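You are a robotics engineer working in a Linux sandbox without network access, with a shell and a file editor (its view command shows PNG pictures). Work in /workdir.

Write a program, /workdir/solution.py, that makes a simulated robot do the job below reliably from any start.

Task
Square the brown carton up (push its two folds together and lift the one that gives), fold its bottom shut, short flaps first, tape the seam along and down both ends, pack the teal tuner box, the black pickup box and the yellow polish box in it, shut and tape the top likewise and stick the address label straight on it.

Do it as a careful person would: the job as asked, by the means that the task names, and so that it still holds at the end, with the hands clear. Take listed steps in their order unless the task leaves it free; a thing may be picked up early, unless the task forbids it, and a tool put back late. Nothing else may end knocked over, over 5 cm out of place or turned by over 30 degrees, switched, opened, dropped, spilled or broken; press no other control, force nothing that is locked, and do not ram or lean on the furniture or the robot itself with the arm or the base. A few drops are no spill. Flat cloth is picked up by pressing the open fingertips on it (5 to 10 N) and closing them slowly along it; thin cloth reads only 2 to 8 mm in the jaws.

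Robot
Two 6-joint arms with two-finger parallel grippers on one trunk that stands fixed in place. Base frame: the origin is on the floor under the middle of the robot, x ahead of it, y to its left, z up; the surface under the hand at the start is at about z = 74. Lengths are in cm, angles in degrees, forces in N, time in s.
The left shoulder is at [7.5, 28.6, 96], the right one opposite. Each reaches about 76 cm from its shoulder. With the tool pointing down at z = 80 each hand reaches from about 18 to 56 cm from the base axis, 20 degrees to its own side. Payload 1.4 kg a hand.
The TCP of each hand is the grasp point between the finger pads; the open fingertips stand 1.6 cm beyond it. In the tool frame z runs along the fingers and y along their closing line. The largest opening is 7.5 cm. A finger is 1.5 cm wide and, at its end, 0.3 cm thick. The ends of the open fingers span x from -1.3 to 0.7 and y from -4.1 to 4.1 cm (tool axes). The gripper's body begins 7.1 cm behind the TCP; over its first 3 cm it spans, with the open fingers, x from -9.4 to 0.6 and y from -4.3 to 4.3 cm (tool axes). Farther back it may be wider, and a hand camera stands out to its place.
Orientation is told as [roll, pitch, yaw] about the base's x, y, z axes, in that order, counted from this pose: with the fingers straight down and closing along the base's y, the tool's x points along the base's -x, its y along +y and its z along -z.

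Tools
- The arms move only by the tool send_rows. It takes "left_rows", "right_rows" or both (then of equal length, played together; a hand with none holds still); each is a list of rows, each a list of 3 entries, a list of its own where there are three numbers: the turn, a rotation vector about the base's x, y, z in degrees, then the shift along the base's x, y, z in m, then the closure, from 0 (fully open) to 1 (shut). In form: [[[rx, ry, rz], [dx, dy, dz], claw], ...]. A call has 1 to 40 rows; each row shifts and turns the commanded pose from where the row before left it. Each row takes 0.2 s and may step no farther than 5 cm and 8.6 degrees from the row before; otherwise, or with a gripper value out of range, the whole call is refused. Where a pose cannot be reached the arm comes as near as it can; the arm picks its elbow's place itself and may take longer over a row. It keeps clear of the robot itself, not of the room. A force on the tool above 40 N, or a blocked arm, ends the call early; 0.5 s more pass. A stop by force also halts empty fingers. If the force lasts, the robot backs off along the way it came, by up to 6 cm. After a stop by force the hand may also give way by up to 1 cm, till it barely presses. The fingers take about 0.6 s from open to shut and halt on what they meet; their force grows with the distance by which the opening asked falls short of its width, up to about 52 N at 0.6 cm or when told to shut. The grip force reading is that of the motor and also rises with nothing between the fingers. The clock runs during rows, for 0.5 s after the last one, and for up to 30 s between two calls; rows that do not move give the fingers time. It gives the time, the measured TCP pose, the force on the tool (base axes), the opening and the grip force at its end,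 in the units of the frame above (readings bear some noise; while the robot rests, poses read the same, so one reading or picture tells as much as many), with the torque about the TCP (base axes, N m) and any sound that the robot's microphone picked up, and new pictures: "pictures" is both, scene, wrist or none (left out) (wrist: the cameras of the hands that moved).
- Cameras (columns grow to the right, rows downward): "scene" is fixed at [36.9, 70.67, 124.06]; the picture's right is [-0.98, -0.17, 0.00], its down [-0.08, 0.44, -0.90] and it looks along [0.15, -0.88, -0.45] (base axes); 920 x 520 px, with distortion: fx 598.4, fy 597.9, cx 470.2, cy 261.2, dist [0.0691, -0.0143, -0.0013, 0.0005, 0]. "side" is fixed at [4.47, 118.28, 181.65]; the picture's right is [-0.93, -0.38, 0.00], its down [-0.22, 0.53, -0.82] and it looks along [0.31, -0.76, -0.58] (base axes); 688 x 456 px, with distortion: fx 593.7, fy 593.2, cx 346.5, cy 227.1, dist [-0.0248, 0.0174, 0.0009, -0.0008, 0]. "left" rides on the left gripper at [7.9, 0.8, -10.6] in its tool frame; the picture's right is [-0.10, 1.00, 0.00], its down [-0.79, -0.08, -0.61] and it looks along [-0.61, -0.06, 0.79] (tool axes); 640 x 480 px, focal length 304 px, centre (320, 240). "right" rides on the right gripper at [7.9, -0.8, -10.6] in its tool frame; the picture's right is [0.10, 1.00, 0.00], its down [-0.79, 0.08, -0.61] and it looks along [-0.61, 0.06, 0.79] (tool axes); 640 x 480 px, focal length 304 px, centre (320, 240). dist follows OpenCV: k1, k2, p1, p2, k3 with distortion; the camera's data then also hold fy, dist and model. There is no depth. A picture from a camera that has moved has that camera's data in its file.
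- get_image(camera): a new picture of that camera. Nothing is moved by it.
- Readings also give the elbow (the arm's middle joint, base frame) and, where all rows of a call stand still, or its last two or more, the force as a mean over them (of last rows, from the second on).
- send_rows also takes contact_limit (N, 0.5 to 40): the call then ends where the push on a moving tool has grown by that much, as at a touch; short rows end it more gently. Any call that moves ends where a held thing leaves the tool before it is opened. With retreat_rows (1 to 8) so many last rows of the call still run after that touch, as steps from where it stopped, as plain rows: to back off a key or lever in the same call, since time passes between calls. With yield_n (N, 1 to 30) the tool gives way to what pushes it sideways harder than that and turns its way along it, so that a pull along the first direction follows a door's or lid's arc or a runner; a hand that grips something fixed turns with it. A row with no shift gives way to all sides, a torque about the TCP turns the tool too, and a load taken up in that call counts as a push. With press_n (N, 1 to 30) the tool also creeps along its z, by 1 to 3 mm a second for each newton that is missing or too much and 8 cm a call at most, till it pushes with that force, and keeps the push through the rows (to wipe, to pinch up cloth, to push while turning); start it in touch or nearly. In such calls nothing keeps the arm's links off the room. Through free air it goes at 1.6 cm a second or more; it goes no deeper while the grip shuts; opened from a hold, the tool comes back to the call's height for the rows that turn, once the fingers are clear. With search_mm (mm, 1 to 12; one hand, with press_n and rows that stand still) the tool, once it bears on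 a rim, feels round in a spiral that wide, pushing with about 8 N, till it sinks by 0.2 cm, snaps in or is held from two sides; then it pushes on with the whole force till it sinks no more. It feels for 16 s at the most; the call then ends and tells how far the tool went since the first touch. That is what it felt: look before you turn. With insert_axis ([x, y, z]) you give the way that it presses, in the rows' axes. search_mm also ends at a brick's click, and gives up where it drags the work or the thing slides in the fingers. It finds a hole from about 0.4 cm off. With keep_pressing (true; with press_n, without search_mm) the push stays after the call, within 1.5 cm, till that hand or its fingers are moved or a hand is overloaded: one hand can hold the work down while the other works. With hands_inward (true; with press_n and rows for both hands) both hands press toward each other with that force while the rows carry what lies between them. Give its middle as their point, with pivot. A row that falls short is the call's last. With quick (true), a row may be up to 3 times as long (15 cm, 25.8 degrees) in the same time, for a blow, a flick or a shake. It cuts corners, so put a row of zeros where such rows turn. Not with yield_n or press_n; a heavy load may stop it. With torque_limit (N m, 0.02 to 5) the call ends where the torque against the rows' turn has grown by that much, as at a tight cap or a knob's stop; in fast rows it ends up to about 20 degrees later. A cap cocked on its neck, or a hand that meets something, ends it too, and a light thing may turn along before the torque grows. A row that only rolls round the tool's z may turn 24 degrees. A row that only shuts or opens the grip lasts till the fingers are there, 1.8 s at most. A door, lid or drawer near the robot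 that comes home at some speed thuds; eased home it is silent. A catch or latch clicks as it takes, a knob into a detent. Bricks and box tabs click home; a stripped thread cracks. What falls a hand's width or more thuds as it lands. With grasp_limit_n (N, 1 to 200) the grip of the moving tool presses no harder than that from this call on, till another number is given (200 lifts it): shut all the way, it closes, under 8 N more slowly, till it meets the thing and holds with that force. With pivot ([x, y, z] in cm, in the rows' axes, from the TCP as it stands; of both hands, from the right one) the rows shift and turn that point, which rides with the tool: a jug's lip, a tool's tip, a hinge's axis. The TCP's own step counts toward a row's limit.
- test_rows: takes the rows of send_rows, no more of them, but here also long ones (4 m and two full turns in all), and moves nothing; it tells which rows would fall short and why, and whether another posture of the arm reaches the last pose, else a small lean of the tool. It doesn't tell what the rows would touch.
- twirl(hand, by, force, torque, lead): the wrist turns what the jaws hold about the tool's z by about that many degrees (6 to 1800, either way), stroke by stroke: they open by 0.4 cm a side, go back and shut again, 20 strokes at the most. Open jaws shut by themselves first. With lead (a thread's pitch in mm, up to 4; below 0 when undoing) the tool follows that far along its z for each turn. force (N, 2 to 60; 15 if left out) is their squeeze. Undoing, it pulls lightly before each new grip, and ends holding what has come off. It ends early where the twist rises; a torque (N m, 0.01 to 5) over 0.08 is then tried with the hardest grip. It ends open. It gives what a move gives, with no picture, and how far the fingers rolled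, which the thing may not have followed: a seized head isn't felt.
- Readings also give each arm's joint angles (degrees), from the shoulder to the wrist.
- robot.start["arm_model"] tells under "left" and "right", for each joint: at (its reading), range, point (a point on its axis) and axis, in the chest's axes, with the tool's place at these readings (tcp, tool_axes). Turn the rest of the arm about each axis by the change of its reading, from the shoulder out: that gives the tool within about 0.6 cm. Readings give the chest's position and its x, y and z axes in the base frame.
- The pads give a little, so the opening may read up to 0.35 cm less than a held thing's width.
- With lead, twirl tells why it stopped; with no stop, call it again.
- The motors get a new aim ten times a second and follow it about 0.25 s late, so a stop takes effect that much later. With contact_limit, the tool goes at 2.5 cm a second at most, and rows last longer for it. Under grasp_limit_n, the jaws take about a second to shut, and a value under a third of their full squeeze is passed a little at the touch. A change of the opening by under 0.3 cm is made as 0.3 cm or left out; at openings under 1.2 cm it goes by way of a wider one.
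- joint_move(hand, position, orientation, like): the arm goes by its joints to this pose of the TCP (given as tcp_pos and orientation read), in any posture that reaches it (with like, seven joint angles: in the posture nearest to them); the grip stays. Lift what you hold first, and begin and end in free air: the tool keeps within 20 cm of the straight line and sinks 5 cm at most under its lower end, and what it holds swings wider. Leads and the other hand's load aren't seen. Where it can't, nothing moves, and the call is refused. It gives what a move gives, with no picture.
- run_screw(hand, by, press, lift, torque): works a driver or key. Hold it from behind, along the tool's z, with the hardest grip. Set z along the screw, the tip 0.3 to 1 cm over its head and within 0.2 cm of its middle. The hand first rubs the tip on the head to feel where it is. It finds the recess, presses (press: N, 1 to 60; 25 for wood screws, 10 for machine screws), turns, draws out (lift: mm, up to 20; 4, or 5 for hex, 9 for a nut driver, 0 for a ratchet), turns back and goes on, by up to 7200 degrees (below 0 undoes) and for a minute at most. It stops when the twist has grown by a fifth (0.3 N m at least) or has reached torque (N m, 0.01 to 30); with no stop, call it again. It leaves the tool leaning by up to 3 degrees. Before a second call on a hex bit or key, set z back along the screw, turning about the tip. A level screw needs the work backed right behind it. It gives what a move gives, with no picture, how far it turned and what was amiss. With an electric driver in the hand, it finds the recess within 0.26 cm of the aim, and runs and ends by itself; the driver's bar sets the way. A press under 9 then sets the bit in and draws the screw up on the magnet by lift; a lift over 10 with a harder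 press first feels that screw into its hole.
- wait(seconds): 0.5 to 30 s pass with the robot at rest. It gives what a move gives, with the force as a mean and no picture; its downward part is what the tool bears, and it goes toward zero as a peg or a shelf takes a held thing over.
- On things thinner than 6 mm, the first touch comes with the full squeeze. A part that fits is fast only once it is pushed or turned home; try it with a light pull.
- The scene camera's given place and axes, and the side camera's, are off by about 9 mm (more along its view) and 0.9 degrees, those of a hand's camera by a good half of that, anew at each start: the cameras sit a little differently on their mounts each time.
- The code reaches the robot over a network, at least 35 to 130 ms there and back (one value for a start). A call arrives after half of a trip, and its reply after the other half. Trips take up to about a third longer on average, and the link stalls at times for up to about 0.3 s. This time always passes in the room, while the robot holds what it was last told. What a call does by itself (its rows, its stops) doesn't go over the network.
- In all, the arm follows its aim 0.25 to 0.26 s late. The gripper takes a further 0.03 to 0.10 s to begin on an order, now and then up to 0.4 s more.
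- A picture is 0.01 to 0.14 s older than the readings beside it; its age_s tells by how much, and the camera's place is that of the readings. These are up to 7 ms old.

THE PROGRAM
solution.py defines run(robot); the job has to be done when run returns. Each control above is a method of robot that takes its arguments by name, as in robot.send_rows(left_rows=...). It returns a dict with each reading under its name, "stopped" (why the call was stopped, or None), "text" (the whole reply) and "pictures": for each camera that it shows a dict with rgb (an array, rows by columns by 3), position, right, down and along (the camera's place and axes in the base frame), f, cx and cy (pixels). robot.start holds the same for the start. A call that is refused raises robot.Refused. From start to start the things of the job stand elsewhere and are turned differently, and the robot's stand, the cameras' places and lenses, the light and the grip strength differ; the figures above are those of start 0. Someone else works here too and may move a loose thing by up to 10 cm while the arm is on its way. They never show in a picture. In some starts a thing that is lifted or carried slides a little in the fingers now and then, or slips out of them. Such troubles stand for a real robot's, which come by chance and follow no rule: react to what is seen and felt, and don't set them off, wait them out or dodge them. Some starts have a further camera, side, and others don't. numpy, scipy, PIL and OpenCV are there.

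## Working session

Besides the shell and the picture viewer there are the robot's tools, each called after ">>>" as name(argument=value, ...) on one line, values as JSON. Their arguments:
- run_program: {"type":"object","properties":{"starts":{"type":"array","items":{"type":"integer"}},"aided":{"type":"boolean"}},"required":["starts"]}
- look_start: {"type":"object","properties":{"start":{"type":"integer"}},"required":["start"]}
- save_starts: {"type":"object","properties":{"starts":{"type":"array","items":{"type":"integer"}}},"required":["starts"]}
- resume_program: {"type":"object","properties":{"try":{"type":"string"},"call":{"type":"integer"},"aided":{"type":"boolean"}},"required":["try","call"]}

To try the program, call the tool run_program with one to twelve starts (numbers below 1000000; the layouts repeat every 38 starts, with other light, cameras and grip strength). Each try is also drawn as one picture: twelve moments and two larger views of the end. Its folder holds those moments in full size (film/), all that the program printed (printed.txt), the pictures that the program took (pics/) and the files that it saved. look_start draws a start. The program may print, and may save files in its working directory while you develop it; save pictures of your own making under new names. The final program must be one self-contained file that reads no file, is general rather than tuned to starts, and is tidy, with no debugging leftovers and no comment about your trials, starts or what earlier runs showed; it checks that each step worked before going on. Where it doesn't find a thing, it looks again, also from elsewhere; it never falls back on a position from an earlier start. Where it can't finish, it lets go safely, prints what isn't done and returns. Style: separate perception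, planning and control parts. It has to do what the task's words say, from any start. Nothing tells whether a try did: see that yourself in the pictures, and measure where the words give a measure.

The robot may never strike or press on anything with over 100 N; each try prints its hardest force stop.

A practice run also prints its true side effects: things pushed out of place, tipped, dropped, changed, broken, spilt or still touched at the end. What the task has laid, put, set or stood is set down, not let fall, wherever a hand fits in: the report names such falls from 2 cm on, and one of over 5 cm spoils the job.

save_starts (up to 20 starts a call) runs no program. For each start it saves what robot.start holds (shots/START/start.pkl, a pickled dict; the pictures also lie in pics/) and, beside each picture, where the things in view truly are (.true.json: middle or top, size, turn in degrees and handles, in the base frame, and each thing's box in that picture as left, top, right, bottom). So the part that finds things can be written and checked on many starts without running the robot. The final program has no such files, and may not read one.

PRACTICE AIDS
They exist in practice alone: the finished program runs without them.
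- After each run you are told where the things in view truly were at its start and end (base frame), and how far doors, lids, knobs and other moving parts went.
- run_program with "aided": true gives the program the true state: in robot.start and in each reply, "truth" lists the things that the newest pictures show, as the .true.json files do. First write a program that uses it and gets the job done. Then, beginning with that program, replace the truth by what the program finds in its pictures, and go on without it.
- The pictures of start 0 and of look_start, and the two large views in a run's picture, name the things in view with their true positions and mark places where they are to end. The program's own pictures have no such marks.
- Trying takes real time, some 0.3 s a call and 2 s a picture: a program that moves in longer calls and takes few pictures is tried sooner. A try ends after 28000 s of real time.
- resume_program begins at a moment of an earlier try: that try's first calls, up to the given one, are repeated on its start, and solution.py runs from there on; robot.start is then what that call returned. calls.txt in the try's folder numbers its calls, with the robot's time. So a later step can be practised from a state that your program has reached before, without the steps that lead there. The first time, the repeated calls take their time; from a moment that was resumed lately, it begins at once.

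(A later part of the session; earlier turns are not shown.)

View /workdir/runs/107_start227/film.png

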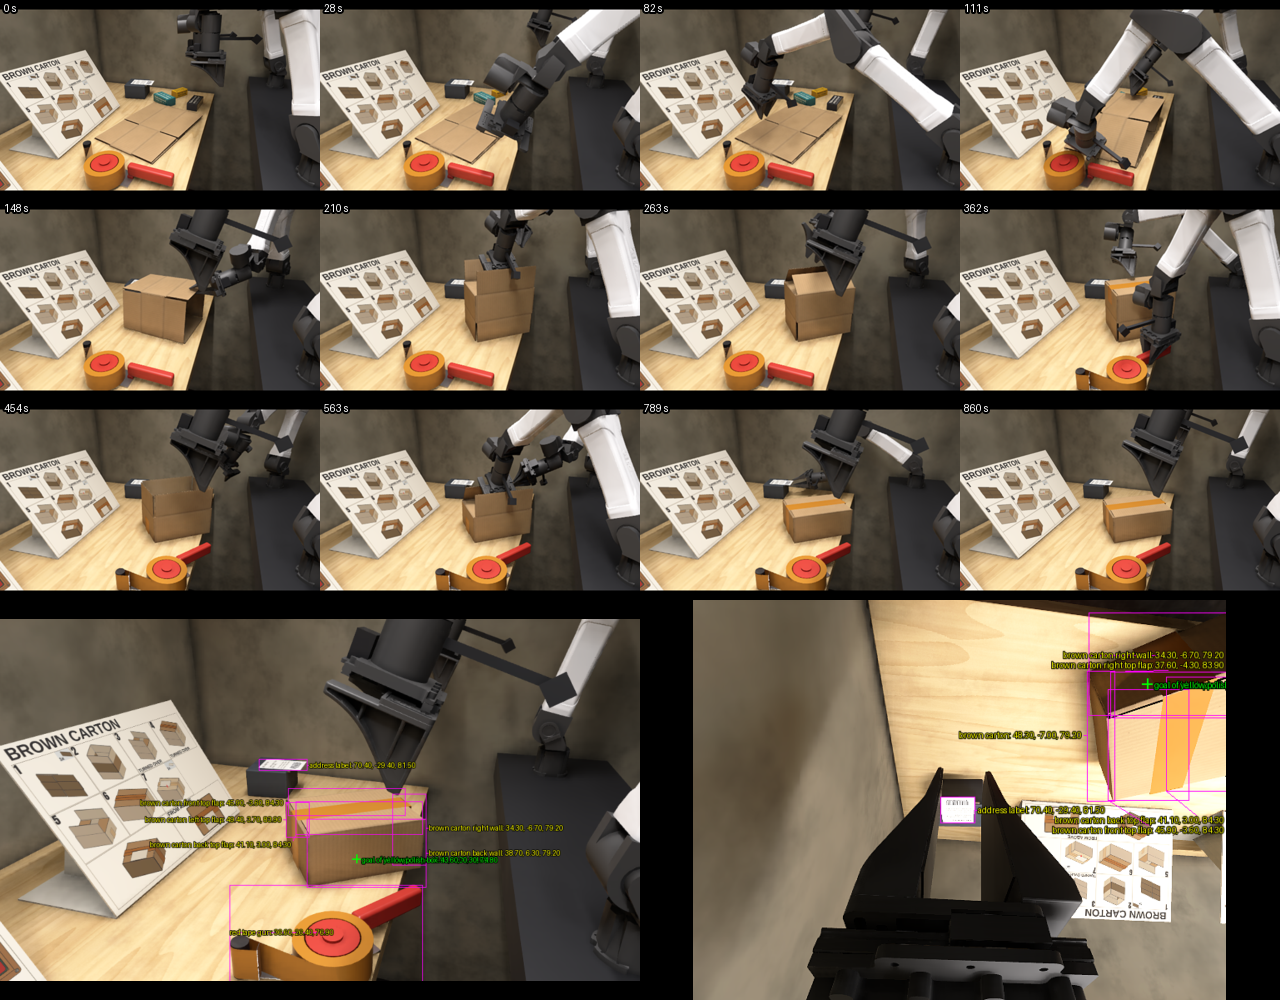

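View /workdir/pics/key182.png

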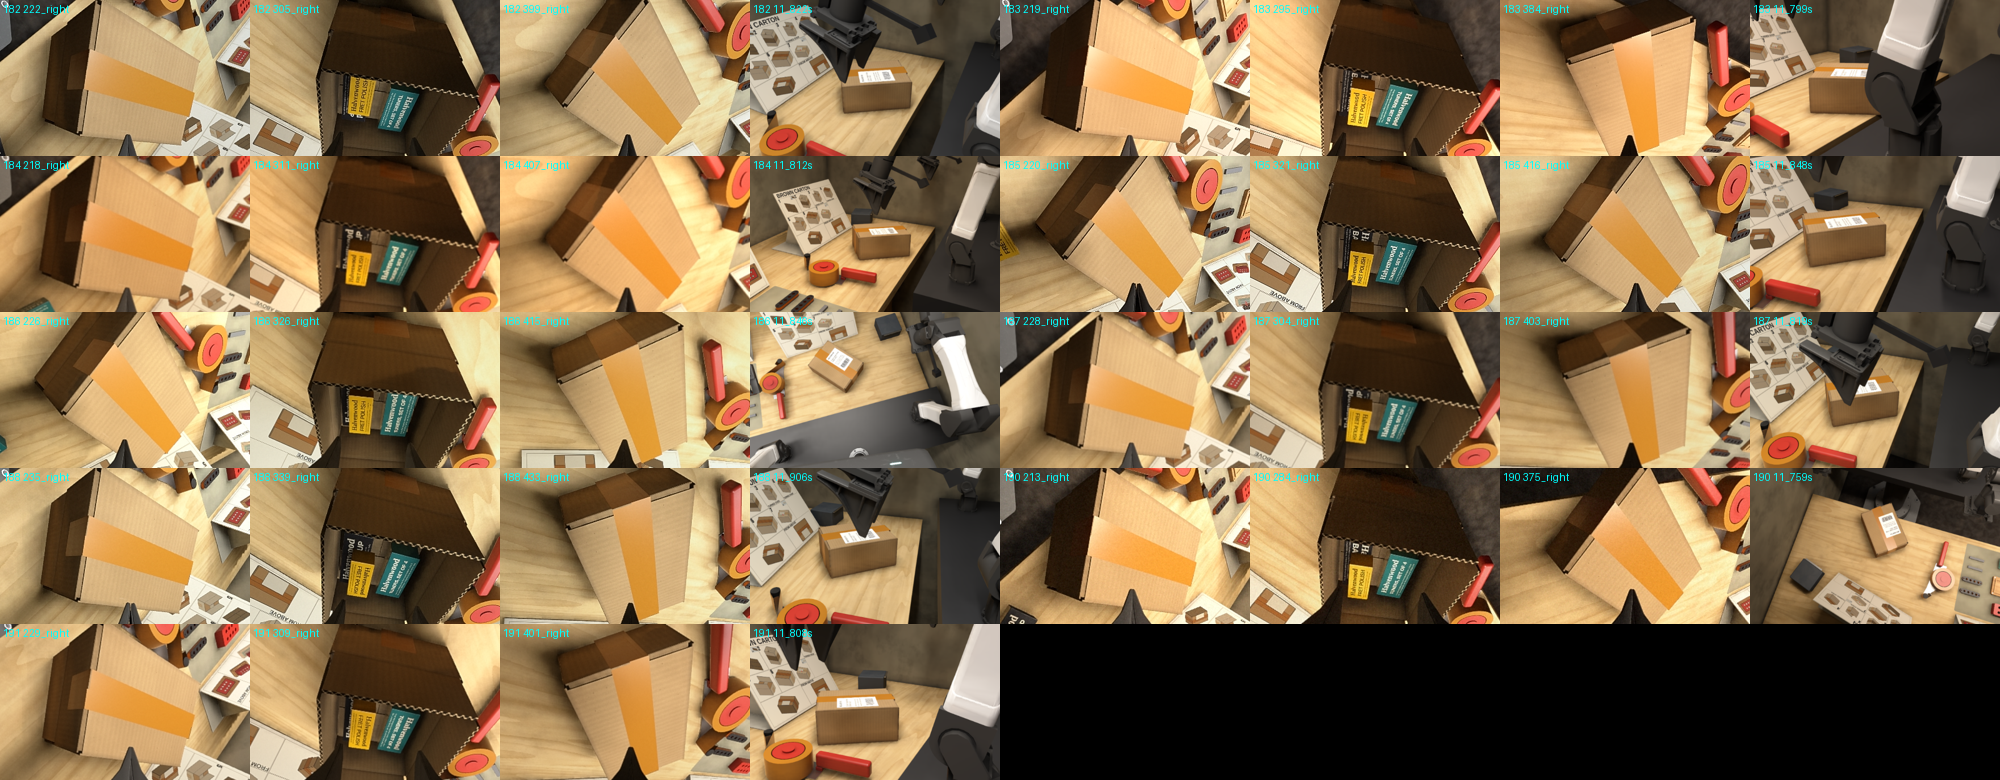

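```bash
cd /workdir && sed -n 85,175p src/f2_boxes.py; sed -n 20,60p src/e_things.py; sed -n 160,200p src/g_eyes.py; sed -n 90,175p src/h9_job.py; grep -n "class .*Label\|def .*label\|does not get hold" -i src/*.py; ls src
```

```text
                return stages, there
    return None


def box_balls(size):
    return np.array([(x * (size[0] / 2 - 1.6), y * (size[1] / 2 - 1.6), 0, size[2] / 2 + 0.3) for x in np.linspace(-1, 1, 4) for y in (-1, 1)])


LABEL_HOLD = vec(-LABEL_SIZE[0] / 2 + 0.5, 0.0, 0.0)
PAD = vec(0.0, 0.0, 0.6)


def label_grasp(pitch, camera, swing=0):
    """The tool's pose in the label's frame, whose x leads from the free end along it. The jaws stand one over the other."""
    axes = turn(Y, pitch) @ turn(Z, swing) @ tool_axes(X, camera * Y)
    return Pose(LABEL_HOLD - axes @ PAD, axes)


def peel_options(label, camera, swing):
    """Ways to take the label by its free end and draw it off the feeder."""
    for pitch in (10, 20, 30):
        around = Aim(label @ label_grasp(pitch, camera, swing).shifted(Z * (pitch - 10) / 90), point=PAD, gap=2.4)
        along, held = label.R[:, 0], around.changed(gap=0.0)
        yield pitch / 40, [around.away(-around.pose.R[:, 2] * 4), around, held.away(Z * 1.5 - along * 2), held.away(Z * 8 - along * 6)]


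def lay_options(spot, camera, swing):
    """Ways to lower the label on a spot, far end first, and to draw the jaws off it."""
    reach = LABEL_SIZE[0] / 2 - LABEL_HOLD[0] - 0.1
    for pitch in (24, 30, 36):
        aims = []
        for height, share in ((9.5, 0.0), (6.0, 0.0), (3.5, 0.3), (2.8 * math.sin(math.radians(pitch)) + 0.3, 1.0)):
            back = reach - math.sqrt(reach ** 2 - min(height, 6.0) ** 2)
            aims.append(Aim(spot @ label_grasp(20 + share * (pitch - 20), camera, swing).shifted(vec(back, 0, height)), point=PAD, gap=0.0))
        ajar = aims[-1].changed(gap=1.0)
        yield pitch / 60, aims + [ajar, ajar.away(spot.R @ vec(-3, 0, 0.6)), ajar.away(spot.R @ vec(-6, 0, 5))]


def dab_options(spot, places, force=7.0):
    """Ways for the shut left hand to press on places of a spot, three aims for each."""
    for lean, azimuth, twist in itertools.product((10, 20, 30), range(-90, 91, 30), range(0, 360, 45)):
        axes = spot.R @ turn(Z, azimuth) @ turn(Y, lean) @ turn(Z, twist) @ TOOL_DOWN
        corner = vec(-0.3 - np.sign(round(axes[2, 0], 3)), 0, 1.6)
        down = [Aim.at(spot(*place, 0), axes, corner, -Z * force, 0.0) for place in places]
        yield lean / 40 + (corner[0] < 0) / 2, [aim for dab in down for aim in (dab.away(Z * 1.2), dab, dab.away(Z * 1.2))]


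LABEL_OFFSET = 3.2
LABEL_BALLS = np.array([(x, y, -drop, 2.0) for x, drop in ((-1, 0.5), (3.5, 2.5)) for y in (-2, 2)])
DAB_ROWS = [[(x, y) for y in (0, -2.6, 2.6)] for x in (4.4, 1.5, -1.5, -4.4)]


def plan_label(room, carton, label, other):
    """The right hand's grasp on the label, its aims for peeling it, and the spot on one long flap where it is to lie."""
    best, plan, lid = -math.inf, None, [[carton.hull(SHUT_HEIGHT)]] * 7
    for camera, swing in itertools.product((1, -1), (0, -20, 20, -40, 40)):
        ease, peel = room.rank("right", peel_options(label, camera, swing), other, ignore=[LABEL], enough=2.0)
        for half, side in itertools.product((0, 180), (1, -1)) if peel else ():
            spot = carton.pose @ Pose((0, side * LABEL_OFFSET, SHUT_HEIGHT), turn(Z, half))
            more = room.rank("right", lay_options(spot, camera, swing), ignore=[CARTON], touched=lid, least=0.2, enough=2.0)[0]
            if min(ease, more) - abs(swing) / 25 > best:
                best, plan = min(ease, more) - abs(swing) / 25, ((camera, swing), peel, spot)
    if plan is None:
        raise Trouble("the hand has no room to take it")
    return plan


def plan_laying(room, carton, spot, style):
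    """The right hand's aims that lay the label, and the left hand's that press its far half on meanwhile."""
    lay = room.choose("right", lay_options(spot, *style), ignore=[CARTON], touched=[[carton.hull(SHUT_HEIGHT)]] * 7, least=0.2)
    holder = Sweep([aim.posture("right") for aim in lay[3:]])
    return lay, room.choose("left", dab_options(spot, [row[0] for row in DAB_ROWS[:2]]), holder, ignore=[CARTON])
    for s in (1, -1):
        shape.curve(line((-10.7, s * 4.7, 0.6), (-10.7, s * 12.8, 0.6), (4.7, s * 12.8, 1.2), (4.7, s * 5.1, 1.2), spacing=1.2))
        shape.curve(line((5.3, s * 5.1, 1.2), (5.3, s * 13.2, 1.2), (26.7, s * 13.2, 1.2), (26.7, s * 5.1, 1.2), spacing=1.2))
    return shape.paint([(x, y, 1.0) for x in np.linspace(-9, 25, 8) for y in (-11, -4, 4, 11)], "card")


def gun_shape():
    top, shape = Z * 2.5, Shape()
    shape.blocks = [Block(Pose(ROLL), (7.6, 7.6, 4.8)), Block(Pose(ROLL, turn(Z, 45)), (7.6, 7.6, 4.8))]
    for middle, radius in ((ROLL, 5.4), (ROLL, 3.7), (ROLLER, ROLLER_RADIUS)):
        shape.curve(ring(middle + top, radius))
    for middle, radius, tint in ((ROLL, 4.6, "tape"), (ROLL, 2.4, "red"), (ROLLER, 0.5, "dark")):
        shape.paint(ring(middle + top, radius, 1.5)[1:], tint)
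    return shape.solid(Block(Pose((-8.7, HANDLE_Y, 0)), (12.7, 2.0, 2.7)), "red")


def label_shape():
    return Shape().solid(Block(Pose(), LABEL_SIZE), "white", 0.8)


class Thing:
    """Something that lies level: its looks, the space it takes, the height of its frame, and the headings that it may have."""

    def __init__(self, shape, blocks, height, headings):
        self.shape, self.blocks, self.height, self.headings = shape, blocks or shape.blocks, TABLE_Z + height, headings


def box_thing(name, size):
    return Thing(Shape().solid(Block(Pose(), size), BOX_TINTS[name], 0.8), None, size[2] / 2, range(0, 180, 12))


BOX_TINTS = dict(zip(BOXES, ("teal", "dark", "yellow")))
THINGS = {CARTON: Thing(flat_carton_shape(), [FLAT_CARTON], 0, range(-150, -29, 3)),
          GUN: Thing(gun_shape(), GUN_BLOCKS, GUN_WIDTH / 2, range(0, 360, 8)),
          LABEL: Thing(label_shape().solid(FEEDER, "dark", 1.3), [FEEDER, UNDER_LABEL], LABEL_HEIGHT, range(0, 360, 12)),
          **{name: box_thing(name, size) for name, size in BOXES.items()}}
SOUND_FIT = 0.23
SOUND_CARTON = 0.1
SOUND_LABEL = 0.05
TAPE_CELLS = (3, 9, 3)
TAPE_CONTRAST = np.repeat((0.1, 0.35, 0.1), TAPE_CELLS)
        taped = known | (np.max([tape_contrasts(carton, view) for view in self.views], axis=0) > TAPE_CONTRAST)
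        for hand, swing, drop in (("right", 20, 45), ("left", -130, 45), ("right", -5, 25), ("left", -155, 25)):
            if not (taped[:8] if hand == "right" else taped[-8:]).all():
                with contextlib.suppress(Trouble):
                    view = self.look_at(hand, carton.pose(9 * SIDE[hand], 0, 3), 26, carton.pose.yaw + swing, drop)
                    taped |= tape_contrasts(carton, view) > TAPE_CONTRAST
        return taped

    def label(self):
        """Where the label lies on the shut carton, or None."""
        lid = self.carton.pose @ Pose(Z * SHUT_HEIGHT)
        views = []
        for hand in SIDE:
            views.append(self.look_at(hand, lid.p, 28, drop=65))
            fit = Fit(label_shape(), views)
            pose = fit.search(lid, 6, 20)
            if min(fit.agreement(pose)) > SOUND_LABEL:
                return pose
            self.arms.rest(hand)
        return None
    def pack(self, again):
        if again:
            self.eyes.standing(UPRIGHT)
            for name in [name for name in BOXES if name in self.eyes.places][:1]:
                self.eyes.note(name, self.eyes.seek(name))
        for name in BOXES:
            self.packing.pack(name)
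        self.eyes.standing(UPRIGHT)
        self.carrying.lift_to(self.bench, UPRIGHT)

    def label(self, again):
        eyes, labelling = self.eyes, self.labelling
        spot = None
        if again and not labelling.held:
            eyes.standing(SHUT)
            eyes.shut()
            spot = eyes.label()
        if spot is None:
            self.arms.rest("left")
            if not labelling.held:
                labelling.peel()
            spot = labelling.lay()
        labelling.press(spot)
        spot = eyes.label()
        if spot is None or abs(wrap(spot.yaw - eyes.carton.pose.yaw, 180)) > 8:
            raise Trouble("the label does not lie straight on the carton")

    def tidy_up(self, again):
        self.taping.put_back(self.gun_home)
        for hand in SIDE:
            self.arms.rest(hand)


def run(robot):
    job = Job(robot)
    steps = [("finding the things", job.look_round), ("squaring the carton up", job.square_up), ("standing it on end", job.stand_up),
             ("folding its bottom", job.fold), ("taping its bottom", job.tape), ("turning it over", job.turn_over),
             ("packing the boxes", job.pack), ("folding its top", job.fold), ("taping its top", job.tape),
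             ("sticking the label on", job.label), ("putting the tape gun back", job.tidy_up)]
    for k, (name, step) in enumerate(steps):
        try:
            job.do(step)
        except Exception as trouble:
            print(f"Stopped while {name}: {trouble}. Not done: {', '.join(name for name, _ in steps[k:])}.")
            return
    print("The carton is packed, taped and labelled.")
src/e_things.py:36:def label_shape():
src/f2_boxes.py:97:def label_grasp(pitch, camera, swing=0):
src/f2_boxes.py:103:def peel_options(label, camera, swing):
src/f2_boxes.py:137:def plan_label(room, carton, label, other):
src/g_eyes.py:168:    def label(self):
src/h2_folding.py:59:            raise Trouble("the hand does not get hold of the far flap")
src/h3_taping.py:66:        raise Trouble("the hand does not get hold of the tape gun")
src/h4_packing.py:123:class Labelling(Skill):
src/h4_packing.py:147:        raise Trouble("the hand does not get hold of it")
src/h9_job.py:100:    def label(self, again):
a_kin.py
b_body.py
c_calib.py
c_view.py
d_things.py
e_fit.py
e_things.py
f2_asquare.py
f2_boxes.py
f2_clamp.py
f2_flaps.py
f2_gun.py
f_plan.py
g_ctl.py
g_eyes.py
h1_carton.py
h2_folding.py
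h3_taping.py
h4_packing.py
h9_job.py
x_dev.py
```

```bash
cd /workdir && ls runs/107_start227/pics/*.png | sed 's/.*\///' | tail -42 | tr '\n' ' '; sed -n 335,400p runs/107_start227/calls.txt | tr '\n' ';'; head -5 runs/107_start227/calls.txt
```

```text
349_left.png 351_left.png 354_left.png 356_left.png 359_left.png 386_left.png 388_left.png 390_right.png 394_right.png 396_right.png 403_right.png 405_right.png 407_right.png 409_right.png 411_right.png 419_left.png 421_right.png 423_left.png 426_right.png 430_right.png 447_left.png 449_right.png 451_left.png 454_right.png 458_right.png 467_right.png 469_right.png 471_right.png 473_right.png 475_right.png 477_right.png 485_left.png 487_right.png 489_left.png 492_right.png 496_right.png 505_right.png 507_right.png 509_right.png 511_right.png 513_right.png 515_right.png 335 686.3 s send_rows;336 687.1 s send_rows;337 687.8 s send_rows;338 690.0 s send_rows;339 691.1 s send_rows;340 692.5 s send_rows;341 692.5 s get_image;342 694.6 s send_rows;343 694.7 s get_image;344 696.5 s send_rows;345 696.5 s get_image;346 701.5 s send_rows;347 706.6 s send_rows;348 706.6 s get_image;349 707.9 s send_rows;350 707.9 s get_image;351 708.7 s send_rows;352 710.5 s send_rows;353 711.6 s send_rows;354 713.0 s send_rows;355 714.5 s send_rows;356 715.8 s send_rows;357 715.8 s get_image;358 717.0 s send_rows;359 717.0 s get_image;360 718.2 s send_rows;361 718.3 s get_image;362 719.5 s send_rows;363 719.5 s get_image;364 720.8 s send_rows;365 720.8 s get_image;366 721.6 s send_rows;367 722.8 s send_rows;368 723.5 s send_rows;369 725.3 s send_rows;370 729.9 s send_rows;371 731.1 s send_rows;372 733.3 s send_rows;373 733.4 s get_image;374 735.6 s send_rows;375 735.7 s get_image;376 738.1 s send_rows;377 738.1 s get_image;378 740.8 s send_rows;379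 742.8 s send_rows;380 742.8 s get_image;381 745.5 s send_rows;382 750.7 s send_rows;383 750.7 s get_image;384 751.5 s send_rows;385 753.1 s send_rows;386 753.8 s send_rows;387 754.6 s send_rows;388 755.3 s send_rows;389 756.5 s send_rows;390 758.3 s send_rows;391 759.1 s send_rows;392 760.2 s send_rows;393 761.0 s send_rows;394 762.8 s send_rows;395 767.2 s send_rows;396 767.9 s send_rows;397 769.1 s send_rows;398 769.8 s send_rows;399 772.1 s send_rows;400 772.1 s get_image;1 2.6 s send_rows
2 4.4 s send_rows
3 6.3 s send_rows
4 6.4 s get_image
5 8.4 s send_rows
```

```bash
cd /workdir && sed -n 118,200p src/h4_packing.py; grep -n "LABEL_SIZE\|FEEDER\|UNDER_LABEL\|LABEL_HEIGHT" src/d_things.py; cat > _m.py <<'E'
import cv2, numpy as np
d='runs/107_start227/pics/'
names="390 394 396 403 405 411 426 430 454 458 467 477 492 496 505 515".split()
ims=[]
for n in names:
    im=cv2.imread(d+n+'_right.png'); im=cv2.resize(im,(480,360)); cv2.putText(im,n,(5,20),0,0.7,(0,255,255),2); ims.append(im)
cv2.imwrite('pics/lab227.png',np.vstack([np.hstack(ims[i:i+4]) for i in range(0,16,4)]))
E
python3 _m.py
```

```text
        if name in eyes.places:
            eyes.locate(name, [eyes.look_at("right", eyes.places[name].p, 26)])
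        eyes.standing(UPRIGHT)


class Labelling(Skill):
    """Peels the label off its feeder with the right hand and sticks it on the carton with both."""

    held = None

    def peel(self):
        """Takes the label by its free end and draws it off. Notes how it is held, and the spot for it."""
        arms, eyes, deeper = self.arms, self.eyes, 0.0
        for _ in range(7):
            style, aims, spot = plan_label(self.room, eyes.carton, eyes.places[LABEL] @ Pose(X * deeper), arms.posture("left"))
            arms.travel("right", aims[0])
            if not eyes.stays(LABEL, "right"):
                continue
            arms.settle("right")
            arms.move({"right": aims[1]}, 0.8)
            arms.settle("right")
            amiss = self.pinch()
            if not amiss:
                self.held = style, spot
                arms.move({"right": aims[2]}, 0.5)
                return arms.move({"right": aims[3]}, 0.8)
            deeper += amiss
            arms.move({"right": aims[1]}, rest=2)
            arms.move({"right": aims[0]}, 1.0)
        raise Trouble("the hand does not get hold of it")

    def pinch(self):
        """Shuts the jaws. Returns how much deeper they have to go, if they meet the feeder's lip or nothing.
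        The label hardly shows in their opening, but it lifts the hand a little."""
        arms, height = self.arms, self.arms.pose("right").p[2]
        try:
            arms.grip("right", 0.0, grasp_limit_n=FULL_GRIP)
        except Halted:
            arms.grip("right", 0.0)
        if arms.gap("right") > LABEL_GAP:
            return -0.8
        return 0.0 if arms.gap("right") > 0 or arms.pose("right").p[2] > height + 0.05 else 0.6

    def lay(self):
        """Lays the label that the hand holds on its spot, and returns that."""
        arms, (style, spot) = self.arms, self.held
        lay, dabs = plan_laying(self.room, self.eyes.carton, spot, style)
        arms.load["right"] = placed(LABEL_BALLS, label_grasp(20, *style).inv())
        arms.travel("right", lay[0])
        arms.settle("right")
        arms.load["right"] = None
        arms.move({"right": lay[1:4]}, 0.8)
        arms.travel("left", dabs[0].away(Z * 2))
        arms.settle("left")
        arms.move({"left": dabs[:5]}, 0.8)
        self.held = None
        arms.move({"right": lay[4]}, rest=2)
        arms.move({"right": lay[5]}, 0.6)
        arms.move({"right": lay[6], "left": dabs[5]}, 1.5)
        arms.rest("right")
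        return spot

    def press(self, spot):
        arms = self.arms
        dabs = self.room.choose("left", dab_options(spot, sum(DAB_ROWS, [])), arms.posture("right"), ignore=[CARTON])
        arms.travel("left", dabs[0].away(Z))
        arms.settle("left")
        arms.move({"left": dabs + [dabs[-1].away(Z * 4)]}, 0.8)
113:LABEL_SIZE = vec(11.4, 7.6, 0.02)
114:LABEL_HEIGHT = 7.5
115:FEEDER = Block(Pose((2.8, 0, -3.8)), (10.8, 11.6, 7.4))
116:UNDER_LABEL = Block(Pose(-Z * LABEL_HEIGHT / 2), LABEL_SIZE + Z * LABEL_HEIGHT)
```

View /workdir/pics/lab227.png

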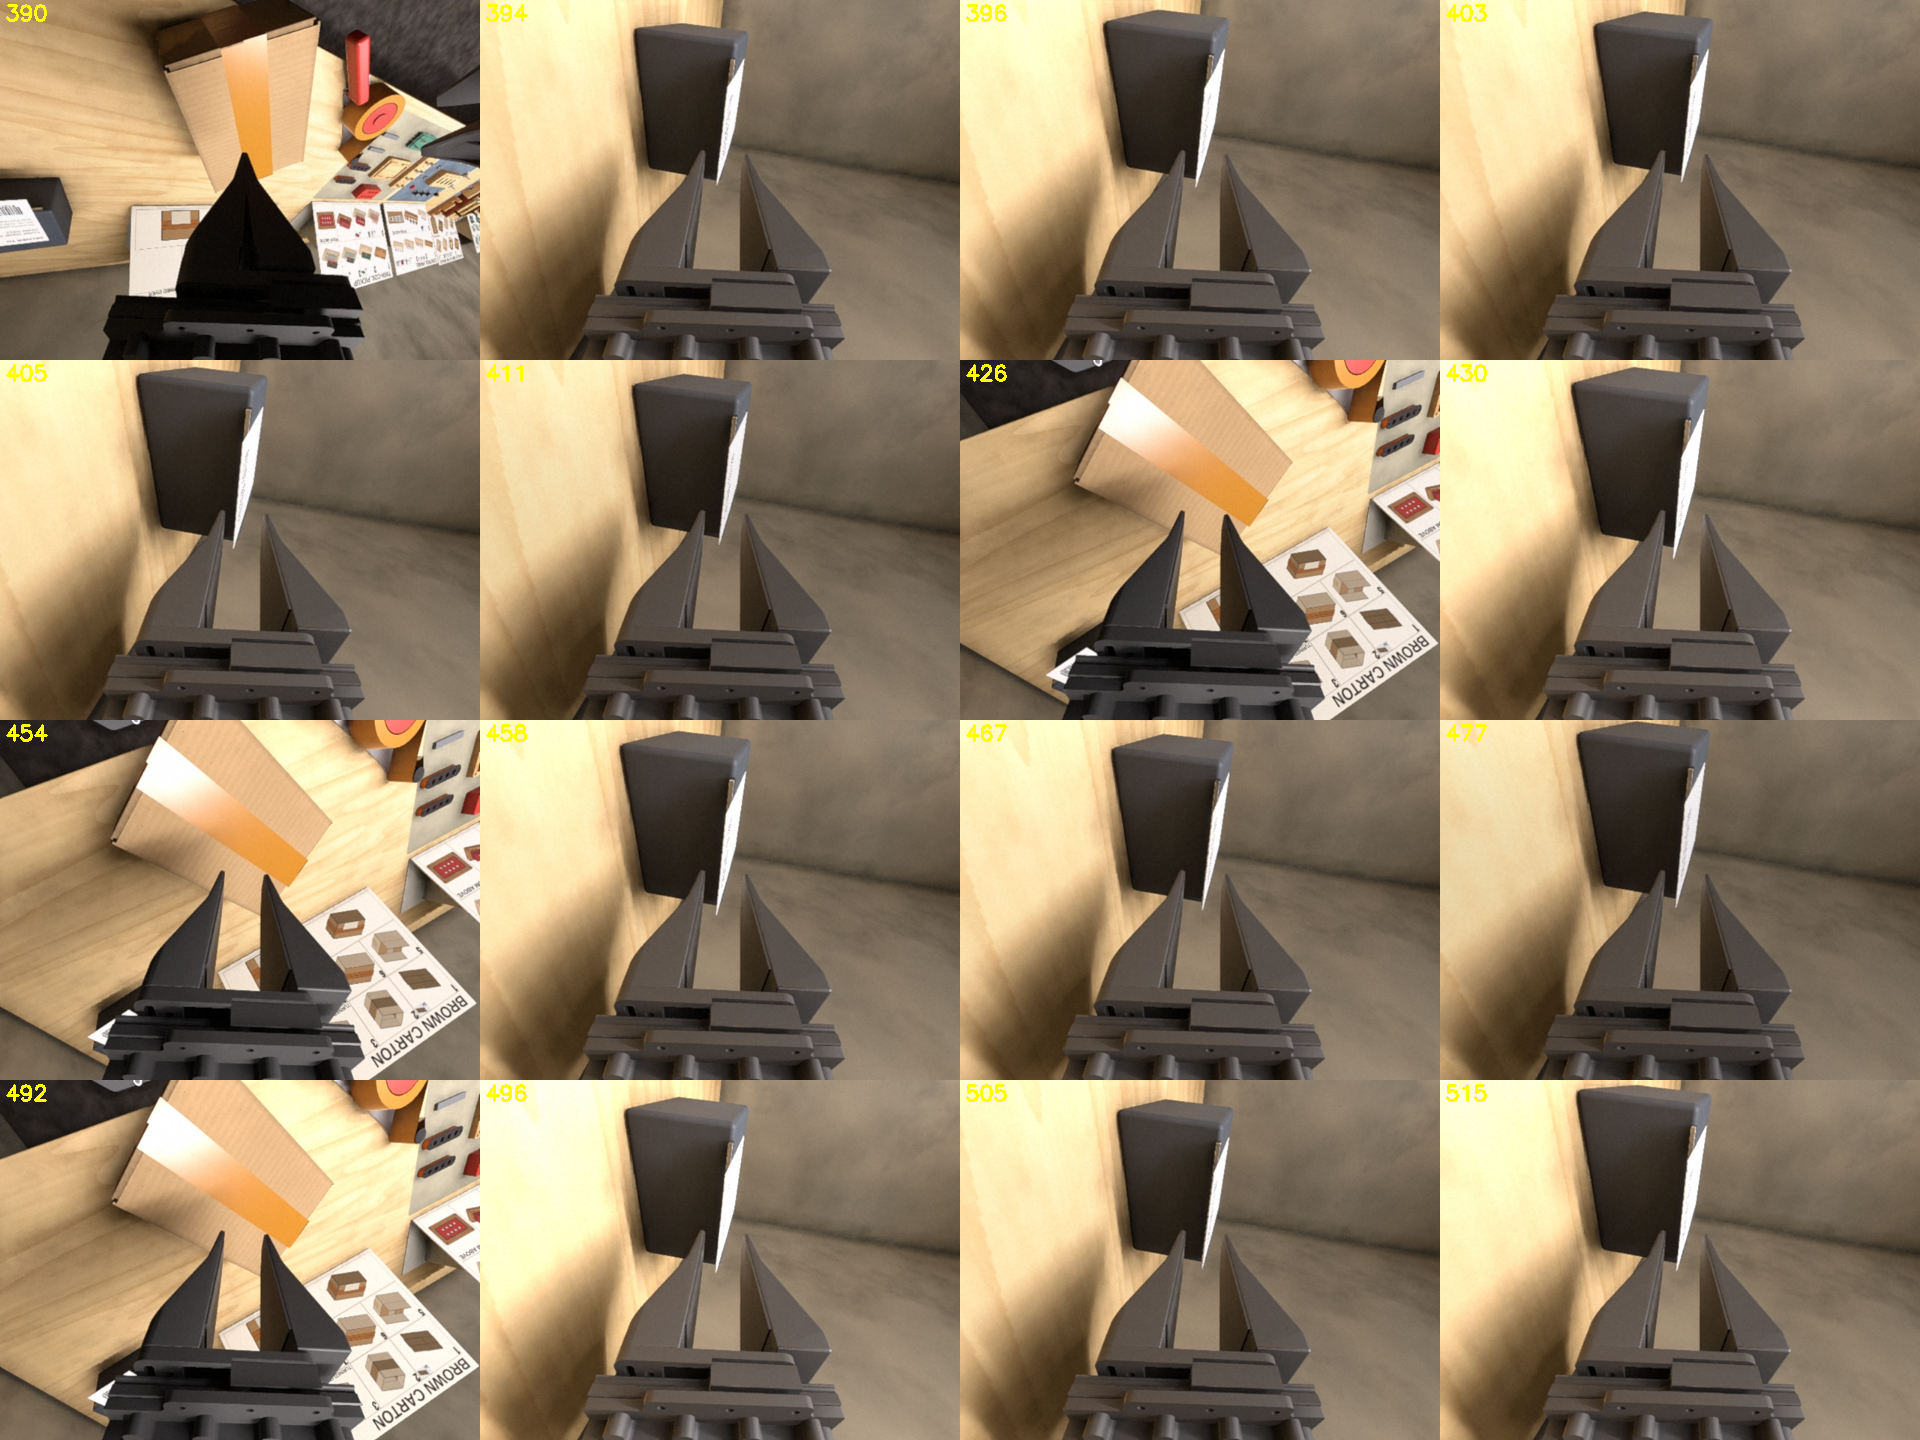

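```bash
cd /workdir && cat src/g_ctl.py
```

```text
# ---------------------------------------------------------------- control: moving the arms

OTHER = {"left": "right", "right": "left"}
JOINT_LAG = vec(0.07, 0.12, 0.08, 0.33, 0.27, 0.32)
JOINT_DROOP = vec(-0.07, 0.13, -0.02, -0.04, -0.05, -0.05)


class Arms:
    """Moves both arms in true coordinates, by way of their models."""

    def __init__(self, robot, room):
        self.robot, self.room, self.reply = robot, room, robot.start
        self.models = {hand: ArmModel(hand) for hand in SIDE}
        self.opening = {hand: self.gap(hand) for hand in SIDE}
        self.load = {hand: None for hand in SIDE}
        self.weight = {hand: (0.0, FINGERTIP) for hand in SIDE}
        self.lag = {hand: JOINT_DROOP for hand in SIDE}
        self.command, self.aim, self.trim, self.sounds, self.stopped = {}, {}, {}, [], set()
        for hand in SIDE:
            self.rebase(hand)

    def rebase(self, hand):
        """Finds the command that the robot holds for an arm from where that stands, if it presses on nothing."""
        q = self.readings(hand)
        self.command[hand] = forward(hand, q + np.degrees(self.carrying(hand, q) / JOINT_STIFFNESS) + self.lag[hand] - JOINT_DROOP)
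        self.trim[hand], self.aim[hand] = np.zeros(6), Aim(self.pose(hand), gap=self.opening[hand])

    def recalibrate(self, models):
        self.models = models
        for hand in SIDE:
            self.aim[hand] = Aim(self.pose(hand), gap=self.opening[hand])

    def readings(self, hand):
        return np.delete(np.array(self.reply[hand + "_joint angles"], float), 2)

    def angles(self, hand):
        """The readings, less what the gears give under the tool's load."""
        q = self.readings(hand)
        if not (self.weight[hand][0] or hand in self.aim and self.aim[hand].push.any()):
            return q
        own = weight_torques(hand, q)
        borne = np.radians(inverse(hand, self.command[hand]) - q - self.lag[hand] + JOINT_DROOP) * JOINT_STIFFNESS
        return q + gear_errors(own - borne) - gear_errors(own)

    def pose(self, hand):
        return self.models[hand].tool(self.angles(hand))

    def gap(self, hand):
        return float(self.reply[hand + "_finger_gap"])

    def force(self, hand):
        return np.array(self.reply[hand + "_force"], float)

    def posture(self, hand):
        return Posture(hand, inverse(hand, self.pose(hand)), self.gap(hand), self.load[hand])

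    def carrying(self, hand, q):
        weight, middle = self.weight[hand]
        return joint_torques(hand, q, Z * weight, forward(hand, q)(middle))

    def commands_for(self, hand, track):
        """The poses to command so that the soft, rubbing joints follow a list of aims."""
        commands, last = [self.command[hand]], self.models[hand].readings(self.aim[hand].pose)
        for aim in track:
            q = self.models[hand].readings(aim.pose)
            self.lag[hand], last = np.clip(self.lag[hand] + q - last, -JOINT_LAG, JOINT_LAG), q
            torques = joint_torques(hand, q, aim.push, forward(hand, q)(aim.point)) + self.carrying(hand, q)
            q = q + torques * JOINT_GIVE + self.lag[hand] + self.trim[hand] - JOINT_DROOP
            commands.append(forward(hand, np.clip(q, JOINT_LOW + 0.7, JOINT_HIGH - 0.7)))
        return commands

    def send(self, rows, options):
        """Returns whether all the rows ran."""
        try:
            self.reply = self.robot.send_rows(**rows, **options)
        except self.robot.Refused:
            return False
        self.sounds += (self.reply.get("heard") or "").replace(",", " ").split()
        return not self.reply["stopped"] and "out of reach" not in self.reply["text"]

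    def play(self, tracks, **options):
        """Plays lists of aims, one aim a row."""
        commands = {hand: self.commands_for(hand, track) for hand, track in tracks.items()}
        rows = {hand: [] for hand in tracks}
        for k in range(len(next(iter(tracks.values())))):
            steps = {hand: (poses[k + 1].p - poses[k].p, rotvec(poses[k + 1].R @ poses[k].R.T)) for hand, poses in commands.items()}
            parts = int(max(max(np.linalg.norm(shift) / 4.8, np.linalg.norm(spin) / 8.3) for shift, spin in steps.values())) + 1
            for hand, (shift, spin) in steps.items():
                if tracks[hand][k].gap is not None:
                    self.opening[hand] = tracks[hand][k].gap
                claw = float(np.clip(1 - self.opening[hand] / FULL_GAP, 0, 1))
                rows[hand] += [[(spin / parts).tolist(), (shift / parts / 100).tolist(), claw]] * parts
        count = len(next(iter(rows.values())))
        calls = math.ceil(count / 40)
        for k in range(calls):
            part = slice(k * count // calls, (k + 1) * count // calls)
            if not self.send({hand + "_rows": rows[hand][part] for hand in rows}, options):
                for hand in tracks:
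                    self.opening[hand] = FULL_GAP * (1 - rows[hand][part][0][2])
                self.take_stock(tracks)
                raise Halted(f"the {' or '.join(tracks)} arm was stopped")
        for hand, track in tracks.items():
            self.command[hand], self.aim[hand] = commands[hand][-1], track[-1].changed(gap=self.opening[hand])

    def take_stock(self, moved):
        """Notes what a stop has changed, in the hands that moved and in the one that it names."""
        why = self.reply["stopped"] or ""
        for hand in SIDE:
            if f"({hand} hand): the held thing left" in why:
                self.unload(hand)
            if hand in moved or f"({hand} hand)" in why:
                self.rebase(hand)
        self.stopped = set(SIDE)

    def move(self, goals, pace=2.5, rest=0, **options):
        """Moves along straight lines through a pose or aim, or a list of them, for each hand; pace is in cm a row."""
        goals = {hand: [g if isinstance(g, Aim) else Aim(g) for g in (goal if isinstance(goal, list) else [goal])]
                 for hand, goal in goals.items()}
        tracks = {hand: [self.aim[hand]] for hand in goals}
        for k in range(max(map(len, goals.values()))):
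            legs = {hand: (tracks[hand][-1], aims[min(k, len(aims) - 1)]) for hand, aims in goals.items()}
            length = max(max(a.pose.gap(b.pose)[0], a.pose.gap(b.pose)[1] / 3, np.linalg.norm(a.push - b.push) / 5)
                         for a, b in legs.values())
            count = max(1, math.ceil(length / pace))
            for hand, (a, b) in legs.items():
                tracks[hand] += [a.toward(b, (n + 1) / count) for n in range(count)]
        self.play({hand: track[1:] + track[-1:] * rest for hand, track in tracks.items()}, **options)

    def grip(self, hand, gap, **options):
        self.play({hand: [self.aim[hand].changed(gap=gap)] * 2}, **options)

    def withdraw(self, hand, distance):
        """Draws a hand back along its fingers, and up or inward as far as its arm needs."""
        aim, other = self.aim[hand], self.posture(OTHER[hand])
        goals = [aim.away(unit(Z * up - Y * SIDE[hand] * inward - aim.pose.R[:, 2]) * distance)
                 for up, inward in ((0, 0), (0, 0.3), (0.4, 0.3), (0.4, 0.6), (0.8, 0.9))]
        self.move({hand: max(goals, key=lambda goal: min(1.5, self.room.ease(hand, goal, other, ignore=[CARTON])))}, 2.0)

    def travel(self, hand, goal, ignore=(), pace=4.0):
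        """Takes one arm to an aim by a free way."""
        if joint_margin(hand, goal.pose) < 1:
            raise Trouble(f"a place is out of the {hand} arm's reach")
        way = [inverse(hand, self.aim[hand].pose)]
        way += self.room.route(hand, way[0], inverse(hand, goal.pose), max(self.gap(hand), goal.gap or 0),
                               self.posture(OTHER[hand]), self.load[hand], ignore)
        track = []
        for a, b in zip(way, way[1:]):
            shift, spin = forward(hand, a).gap(forward(hand, b))
            count = math.ceil(max(shift * 1.1, spin / 1.9, np.abs(b - a).max() / 2) / pace + 0.01)
            track += [Aim(forward(hand, a + (b - a) * (n + 1) / count)) for n in range(count)]
        track[len(track) // 3:] = [aim.changed(gap=goal.gap) for aim in track[len(track) // 3:]]
        self.trim[hand] = np.zeros(6)
        self.play({hand: track + [goal]})
        if hand in self.stopped and self.load[hand] is None:
            self.stopped.remove(hand)
            self.rebase(hand)
            self.move({hand: goal})

    def rest(self, hand):
        if np.greater(self.aim[hand].pose.gap(REST[hand].pose), (1, 3)).any():
            self.travel(hand, REST[hand])

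    def unload(self, hand):
        self.load[hand], self.weight[hand] = None, (0.0, FINGERTIP)

    def come_off(self, hand):
        """Draws a hand out of whatever it is at. It lets go first, unless it carries something."""
        if self.gap(hand) < 1.0:
            self.unload(hand)
        with contextlib.suppress(Halted):
            self.relax(hand)
        with contextlib.suppress(Halted):
            if self.load[hand] is None and self.opening[hand] < self.gap(hand) - 0.1:
                self.grip(hand, min(FULL_GAP, self.gap(hand) + 2.0))
        aim, other = self.aim[hand], self.posture(OTHER[hand])
        ways = [unit(Z * up - aim.pose.R[:, 2] * back) for up, back in ((1, 1), (0.3, 1), (1, 0), (1, -0.5), (0, 1))]
        goals = [aim.away(way * distance) for distance in (8, 4) for way in ways]
        for goal in sorted(goals, key=lambda goal: -min(1.5, self.room.ease(hand, goal, other, self.load[hand], [CARTON])))[:3]:
            with contextlib.suppress(Halted):
                return self.move({hand: goal}, 1.5)

    def place(self, hand):
        return self.pose(hand)(self.aim[hand].point)

    def miss(self, hand):
        return self.place(hand) - self.aim[hand].place

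    def relax(self, hand):
        """Stops a hand's push, where it is."""
        self.move({hand: self.aim[hand].away(self.miss(hand))}, 1.0)

    def stray(self, hand):
        """By how much a hand misses its aim, other than along its push."""
        miss, push = self.miss(hand), self.aim[hand].push
        return miss - push * (push @ miss) / max(push @ push, 1e-6)

    def settle(self, *hands, within=0.15):
        """Makes up for what is left of the joints' friction and of a load's weight."""
        for _ in range(3):
            off = [hand for hand in hands if np.linalg.norm(self.stray(hand)) > within]
            if not off:
                return
            for hand in off:
                goal = self.aim[hand].pose.shifted(self.miss(hand) - self.stray(hand))
                self.trim[hand] = np.clip(self.trim[hand] + 0.7 * (inverse(hand, goal) - inverse(hand, self.pose(hand))), -4, 4)
            self.play({hand: [self.aim[hand]] for hand in off})

    def look(self, hand, slack=9):
        picture = self.robot.get_image(camera=hand)["pictures"][hand]
        in_the_way = np.vstack([self.posture(OTHER[hand]).bulk, self.posture(hand).upper_arm])
        return View(hand, picture, self.angles(hand), self.gap(hand), self.models[hand], in_the_way, slack)
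```

```bash
cd /workdir && sed -n 1,130p src/g_eyes.py; grep -n "LABEL_GAP" src/*.py
```

```text
# ---------------------------------------------------------------- control: looking

SURVEY = ((34, -30, 100, -10, -5, 40), (36, -28, 104, -30, 15, 70), (48, -12, 98, 10, -25, 60), (28, -6, 90, -30, -15, 80),
          (42, -4, 96, 0, -45, 15), (44, -26, 98, 0, -35, -10), (34, -12, 104, 0, -18, 0), (32, -2, 96, 10, -20, -55),
          (34, 0, 108, 20, 10, -65), (36, -24, 90, 30, 15, -90), (32, -28, 106, 20, 0, -90), (42, -22, 106, 10, -20, -40))
UNSEEN = [Block(Pose((60, 0, TABLE_Z + 4)), (200, 200, 10)), Block(Pose((50, -62, 100)), (200, 40, 200)),
          Block(Pose((50, 0, TABLE_Z), turn(Y, 24)) @ Pose((10, 0, 14)), (20, 200, 30))]
SIGHT = unit(vec(0, -0.3, 1))


def sight_options(hand, mount, target, distance, heading, drop, gap, here):
    """Ways to get a target into the free part of the hand's picture, seen about along a heading and from a height angle."""
    upright = tool_axes(SIGHT, X).T
    for swing, more, roll, back in itertools.product((0, -20, 20, -40, 40, -60, 60), (0, 12, -12, 25), range(-90, 91, 30), (0, 5)):
        way = turn(Z, heading + swing) @ turn(Y, drop + more) @ X
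        axes = tool_axes(way, turn(Z, heading + swing) @ Y) @ turn(Z, roll) @ upright
        pose = Pose(target - way * (distance + back), axes) @ mount.inv()
        yield abs(swing) / 50 + abs(more) / 25 + back / 10 + here.gap(pose)[1] / 200, [Aim(pose, gap=gap)]


class Eyes:
    """Takes pictures with the hands' cameras and keeps track of where the things are."""

    def __init__(self, arms):
        self.arms, self.room = arms, arms.room
        self.places, self.views = {}, []
        self.table = self.carton = self.frame = self.flaps = None

    def survey(self):
        """Looks over the table from many sides, learns the arms' errors from the pictures and finds the things."""
        arms, views = self.arms, []
        self.room.blocks["surroundings"] = UNSEEN
        for hand in SIDE:
            arms.rest(hand)
        for hand in SIDE:
            for spot in SURVEY:
                arms.travel(hand, mirrored(hand, *spot, FULL_GAP))
                views.append(arms.look(hand, slack=31))
            arms.rest(hand)
        arms.recalibrate(calibrate(views, match_features(views)))
        self.table = find_table(views)
        for name, thing in THINGS.items():
            self.note(name, find(thing, views, self.table, self.screens(name)) or self.seek(name))
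        self.room.bound(self.table, find_leaflet(views, self.table), self.places[GUN])

    def note(self, name, pose):
        self.places[name] = pose
        self.room.put(name, pose)
        return pose

    def tip(self, name):
        """Notes that a box lies on its next face."""
        thing = self.room.things[name] = self.room.tipped(name)
        self.note(name, self.places[name].shifted(Z * (thing.height - self.places[name].p[2])))

    def forget(self, name):
        self.places.pop(name, None)
        self.room.blocks.pop(name, None)

    def screens(self, *shown):
        return self.room.obstacles(("table", "surroundings", *shown))

    def look_at(self, hand, target, distance, heading=None, drop=52):
        """A view of a place; unless a heading is given, from the hand's own side."""
        arms = self.arms
        heading = Pose(R=tool_axes(Z, target - arm_base(hand))).yaw if heading is None else heading
        options = sight_options(hand, arms.models[hand].mount, target, distance, heading, drop, arms.opening[hand], arms.pose(hand))
        options = sorted(options, key=lambda option: option[0])
        aims = self.room.choose(hand, options, arms.posture(OTHER[hand]), arms.load[hand], least=2.0, enough=2.6)
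        arms.travel(hand, aims[0])
        return arms.look(hand)

    def seek(self, name):
        """Looks over the whole table for a thing, with whichever hands are free to."""
        views = []
        hands = sorted(SIDE, key=lambda hand: (hand == "left") != (name == GUN))
        for hand in (hand for hand in hands if self.arms.aim[hand].push @ Z > -1):
            for x, y in ((35, 32), (55, 28), (45, 5), (30, 12)):
                try:
                    views.append(self.look_at(hand, vec(x, SIDE[hand] * y, TABLE_Z), 34))
                except Trouble:
                    continue
            self.arms.rest(hand)
            for thing in [self.room.things[name]] + ([self.room.tipped(name)] if name in BOXES else []) if views else ():
                pose = find(thing, views, self.table, self.screens(name), self.places.get(name))
                if pose:
                    self.room.things[name] = thing
                    return pose
        raise Trouble(f"the {name} is not to be seen")

    def locate(self, name, views):
        """Where a thing lies now: near where it was, as some views show, or else wherever further looks find it."""
        thing, last = self.room.things[name], self.places[name]
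        fit = Fit(thing.shape, views, self.screens(name))
        pose = fit.search(last, 1, 5)
        if fit.soundness(pose) > 1.2 * SOUND_FIT:
            return self.note(name, pose)
        hand = views[0].hand
        wider = [self.look_at(hand, last.p, 32, heading) for heading in (None, 60 * SIDE[hand])]
        return self.note(name, find(thing, views + wider, self.table, self.screens(name), last) or self.seek(name))

    def stays(self, name, *hands):
        """Whether a thing still lies where it was, as the hands see it from where they are."""
        last, before = self.places[name], [self.arms.aim[hand] for hand in hands]
        shift, spin = last.gap(self.locate(name, [self.arms.look(hand) for hand in hands]))
        if shift > 0.9 or spin > 4:
            return False
        self.note(name, last)
        for hand, aim in zip(hands, before):
            if aim is not self.arms.aim[hand]:
                self.arms.travel(hand, aim)
        return True

    def refresh(self, name, hand):
        """Looks at a thing that a hand has just let go of."""
        self.locate(name, [self.arms.look(hand)])

    def slip(self, before):
        """How the tape gun has moved in the left hand since a view of it."""
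        return gun_slip(before, self.arms.look("left"), self.arms.models["left"].mount, TAPING_GRASP)

    def inspect(self, forms, guess, hands=tuple(SIDE)):
        """Looks at the opened carton, which has one of some forms and is about on a level frame."""
        middle, views = forms[0][0](guess).pose.p, []
        for distance, heading, reach, swing in ((36, 50, 3, 10), (42, 10, 12, 40)):
            views += [self.look_at(hand, middle, distance, -SIDE[hand] * heading) for hand in hands]
            frame, carton, flaps, agreement = fit_carton(forms, guess, views, self.screens(CARTON), reach, swing)
            if agreement > SOUND_CARTON:
src/h4_packing.py:6:LABEL_GAP = 0.14
src/h4_packing.py:157:        if arms.gap("right") > LABEL_GAP:
```

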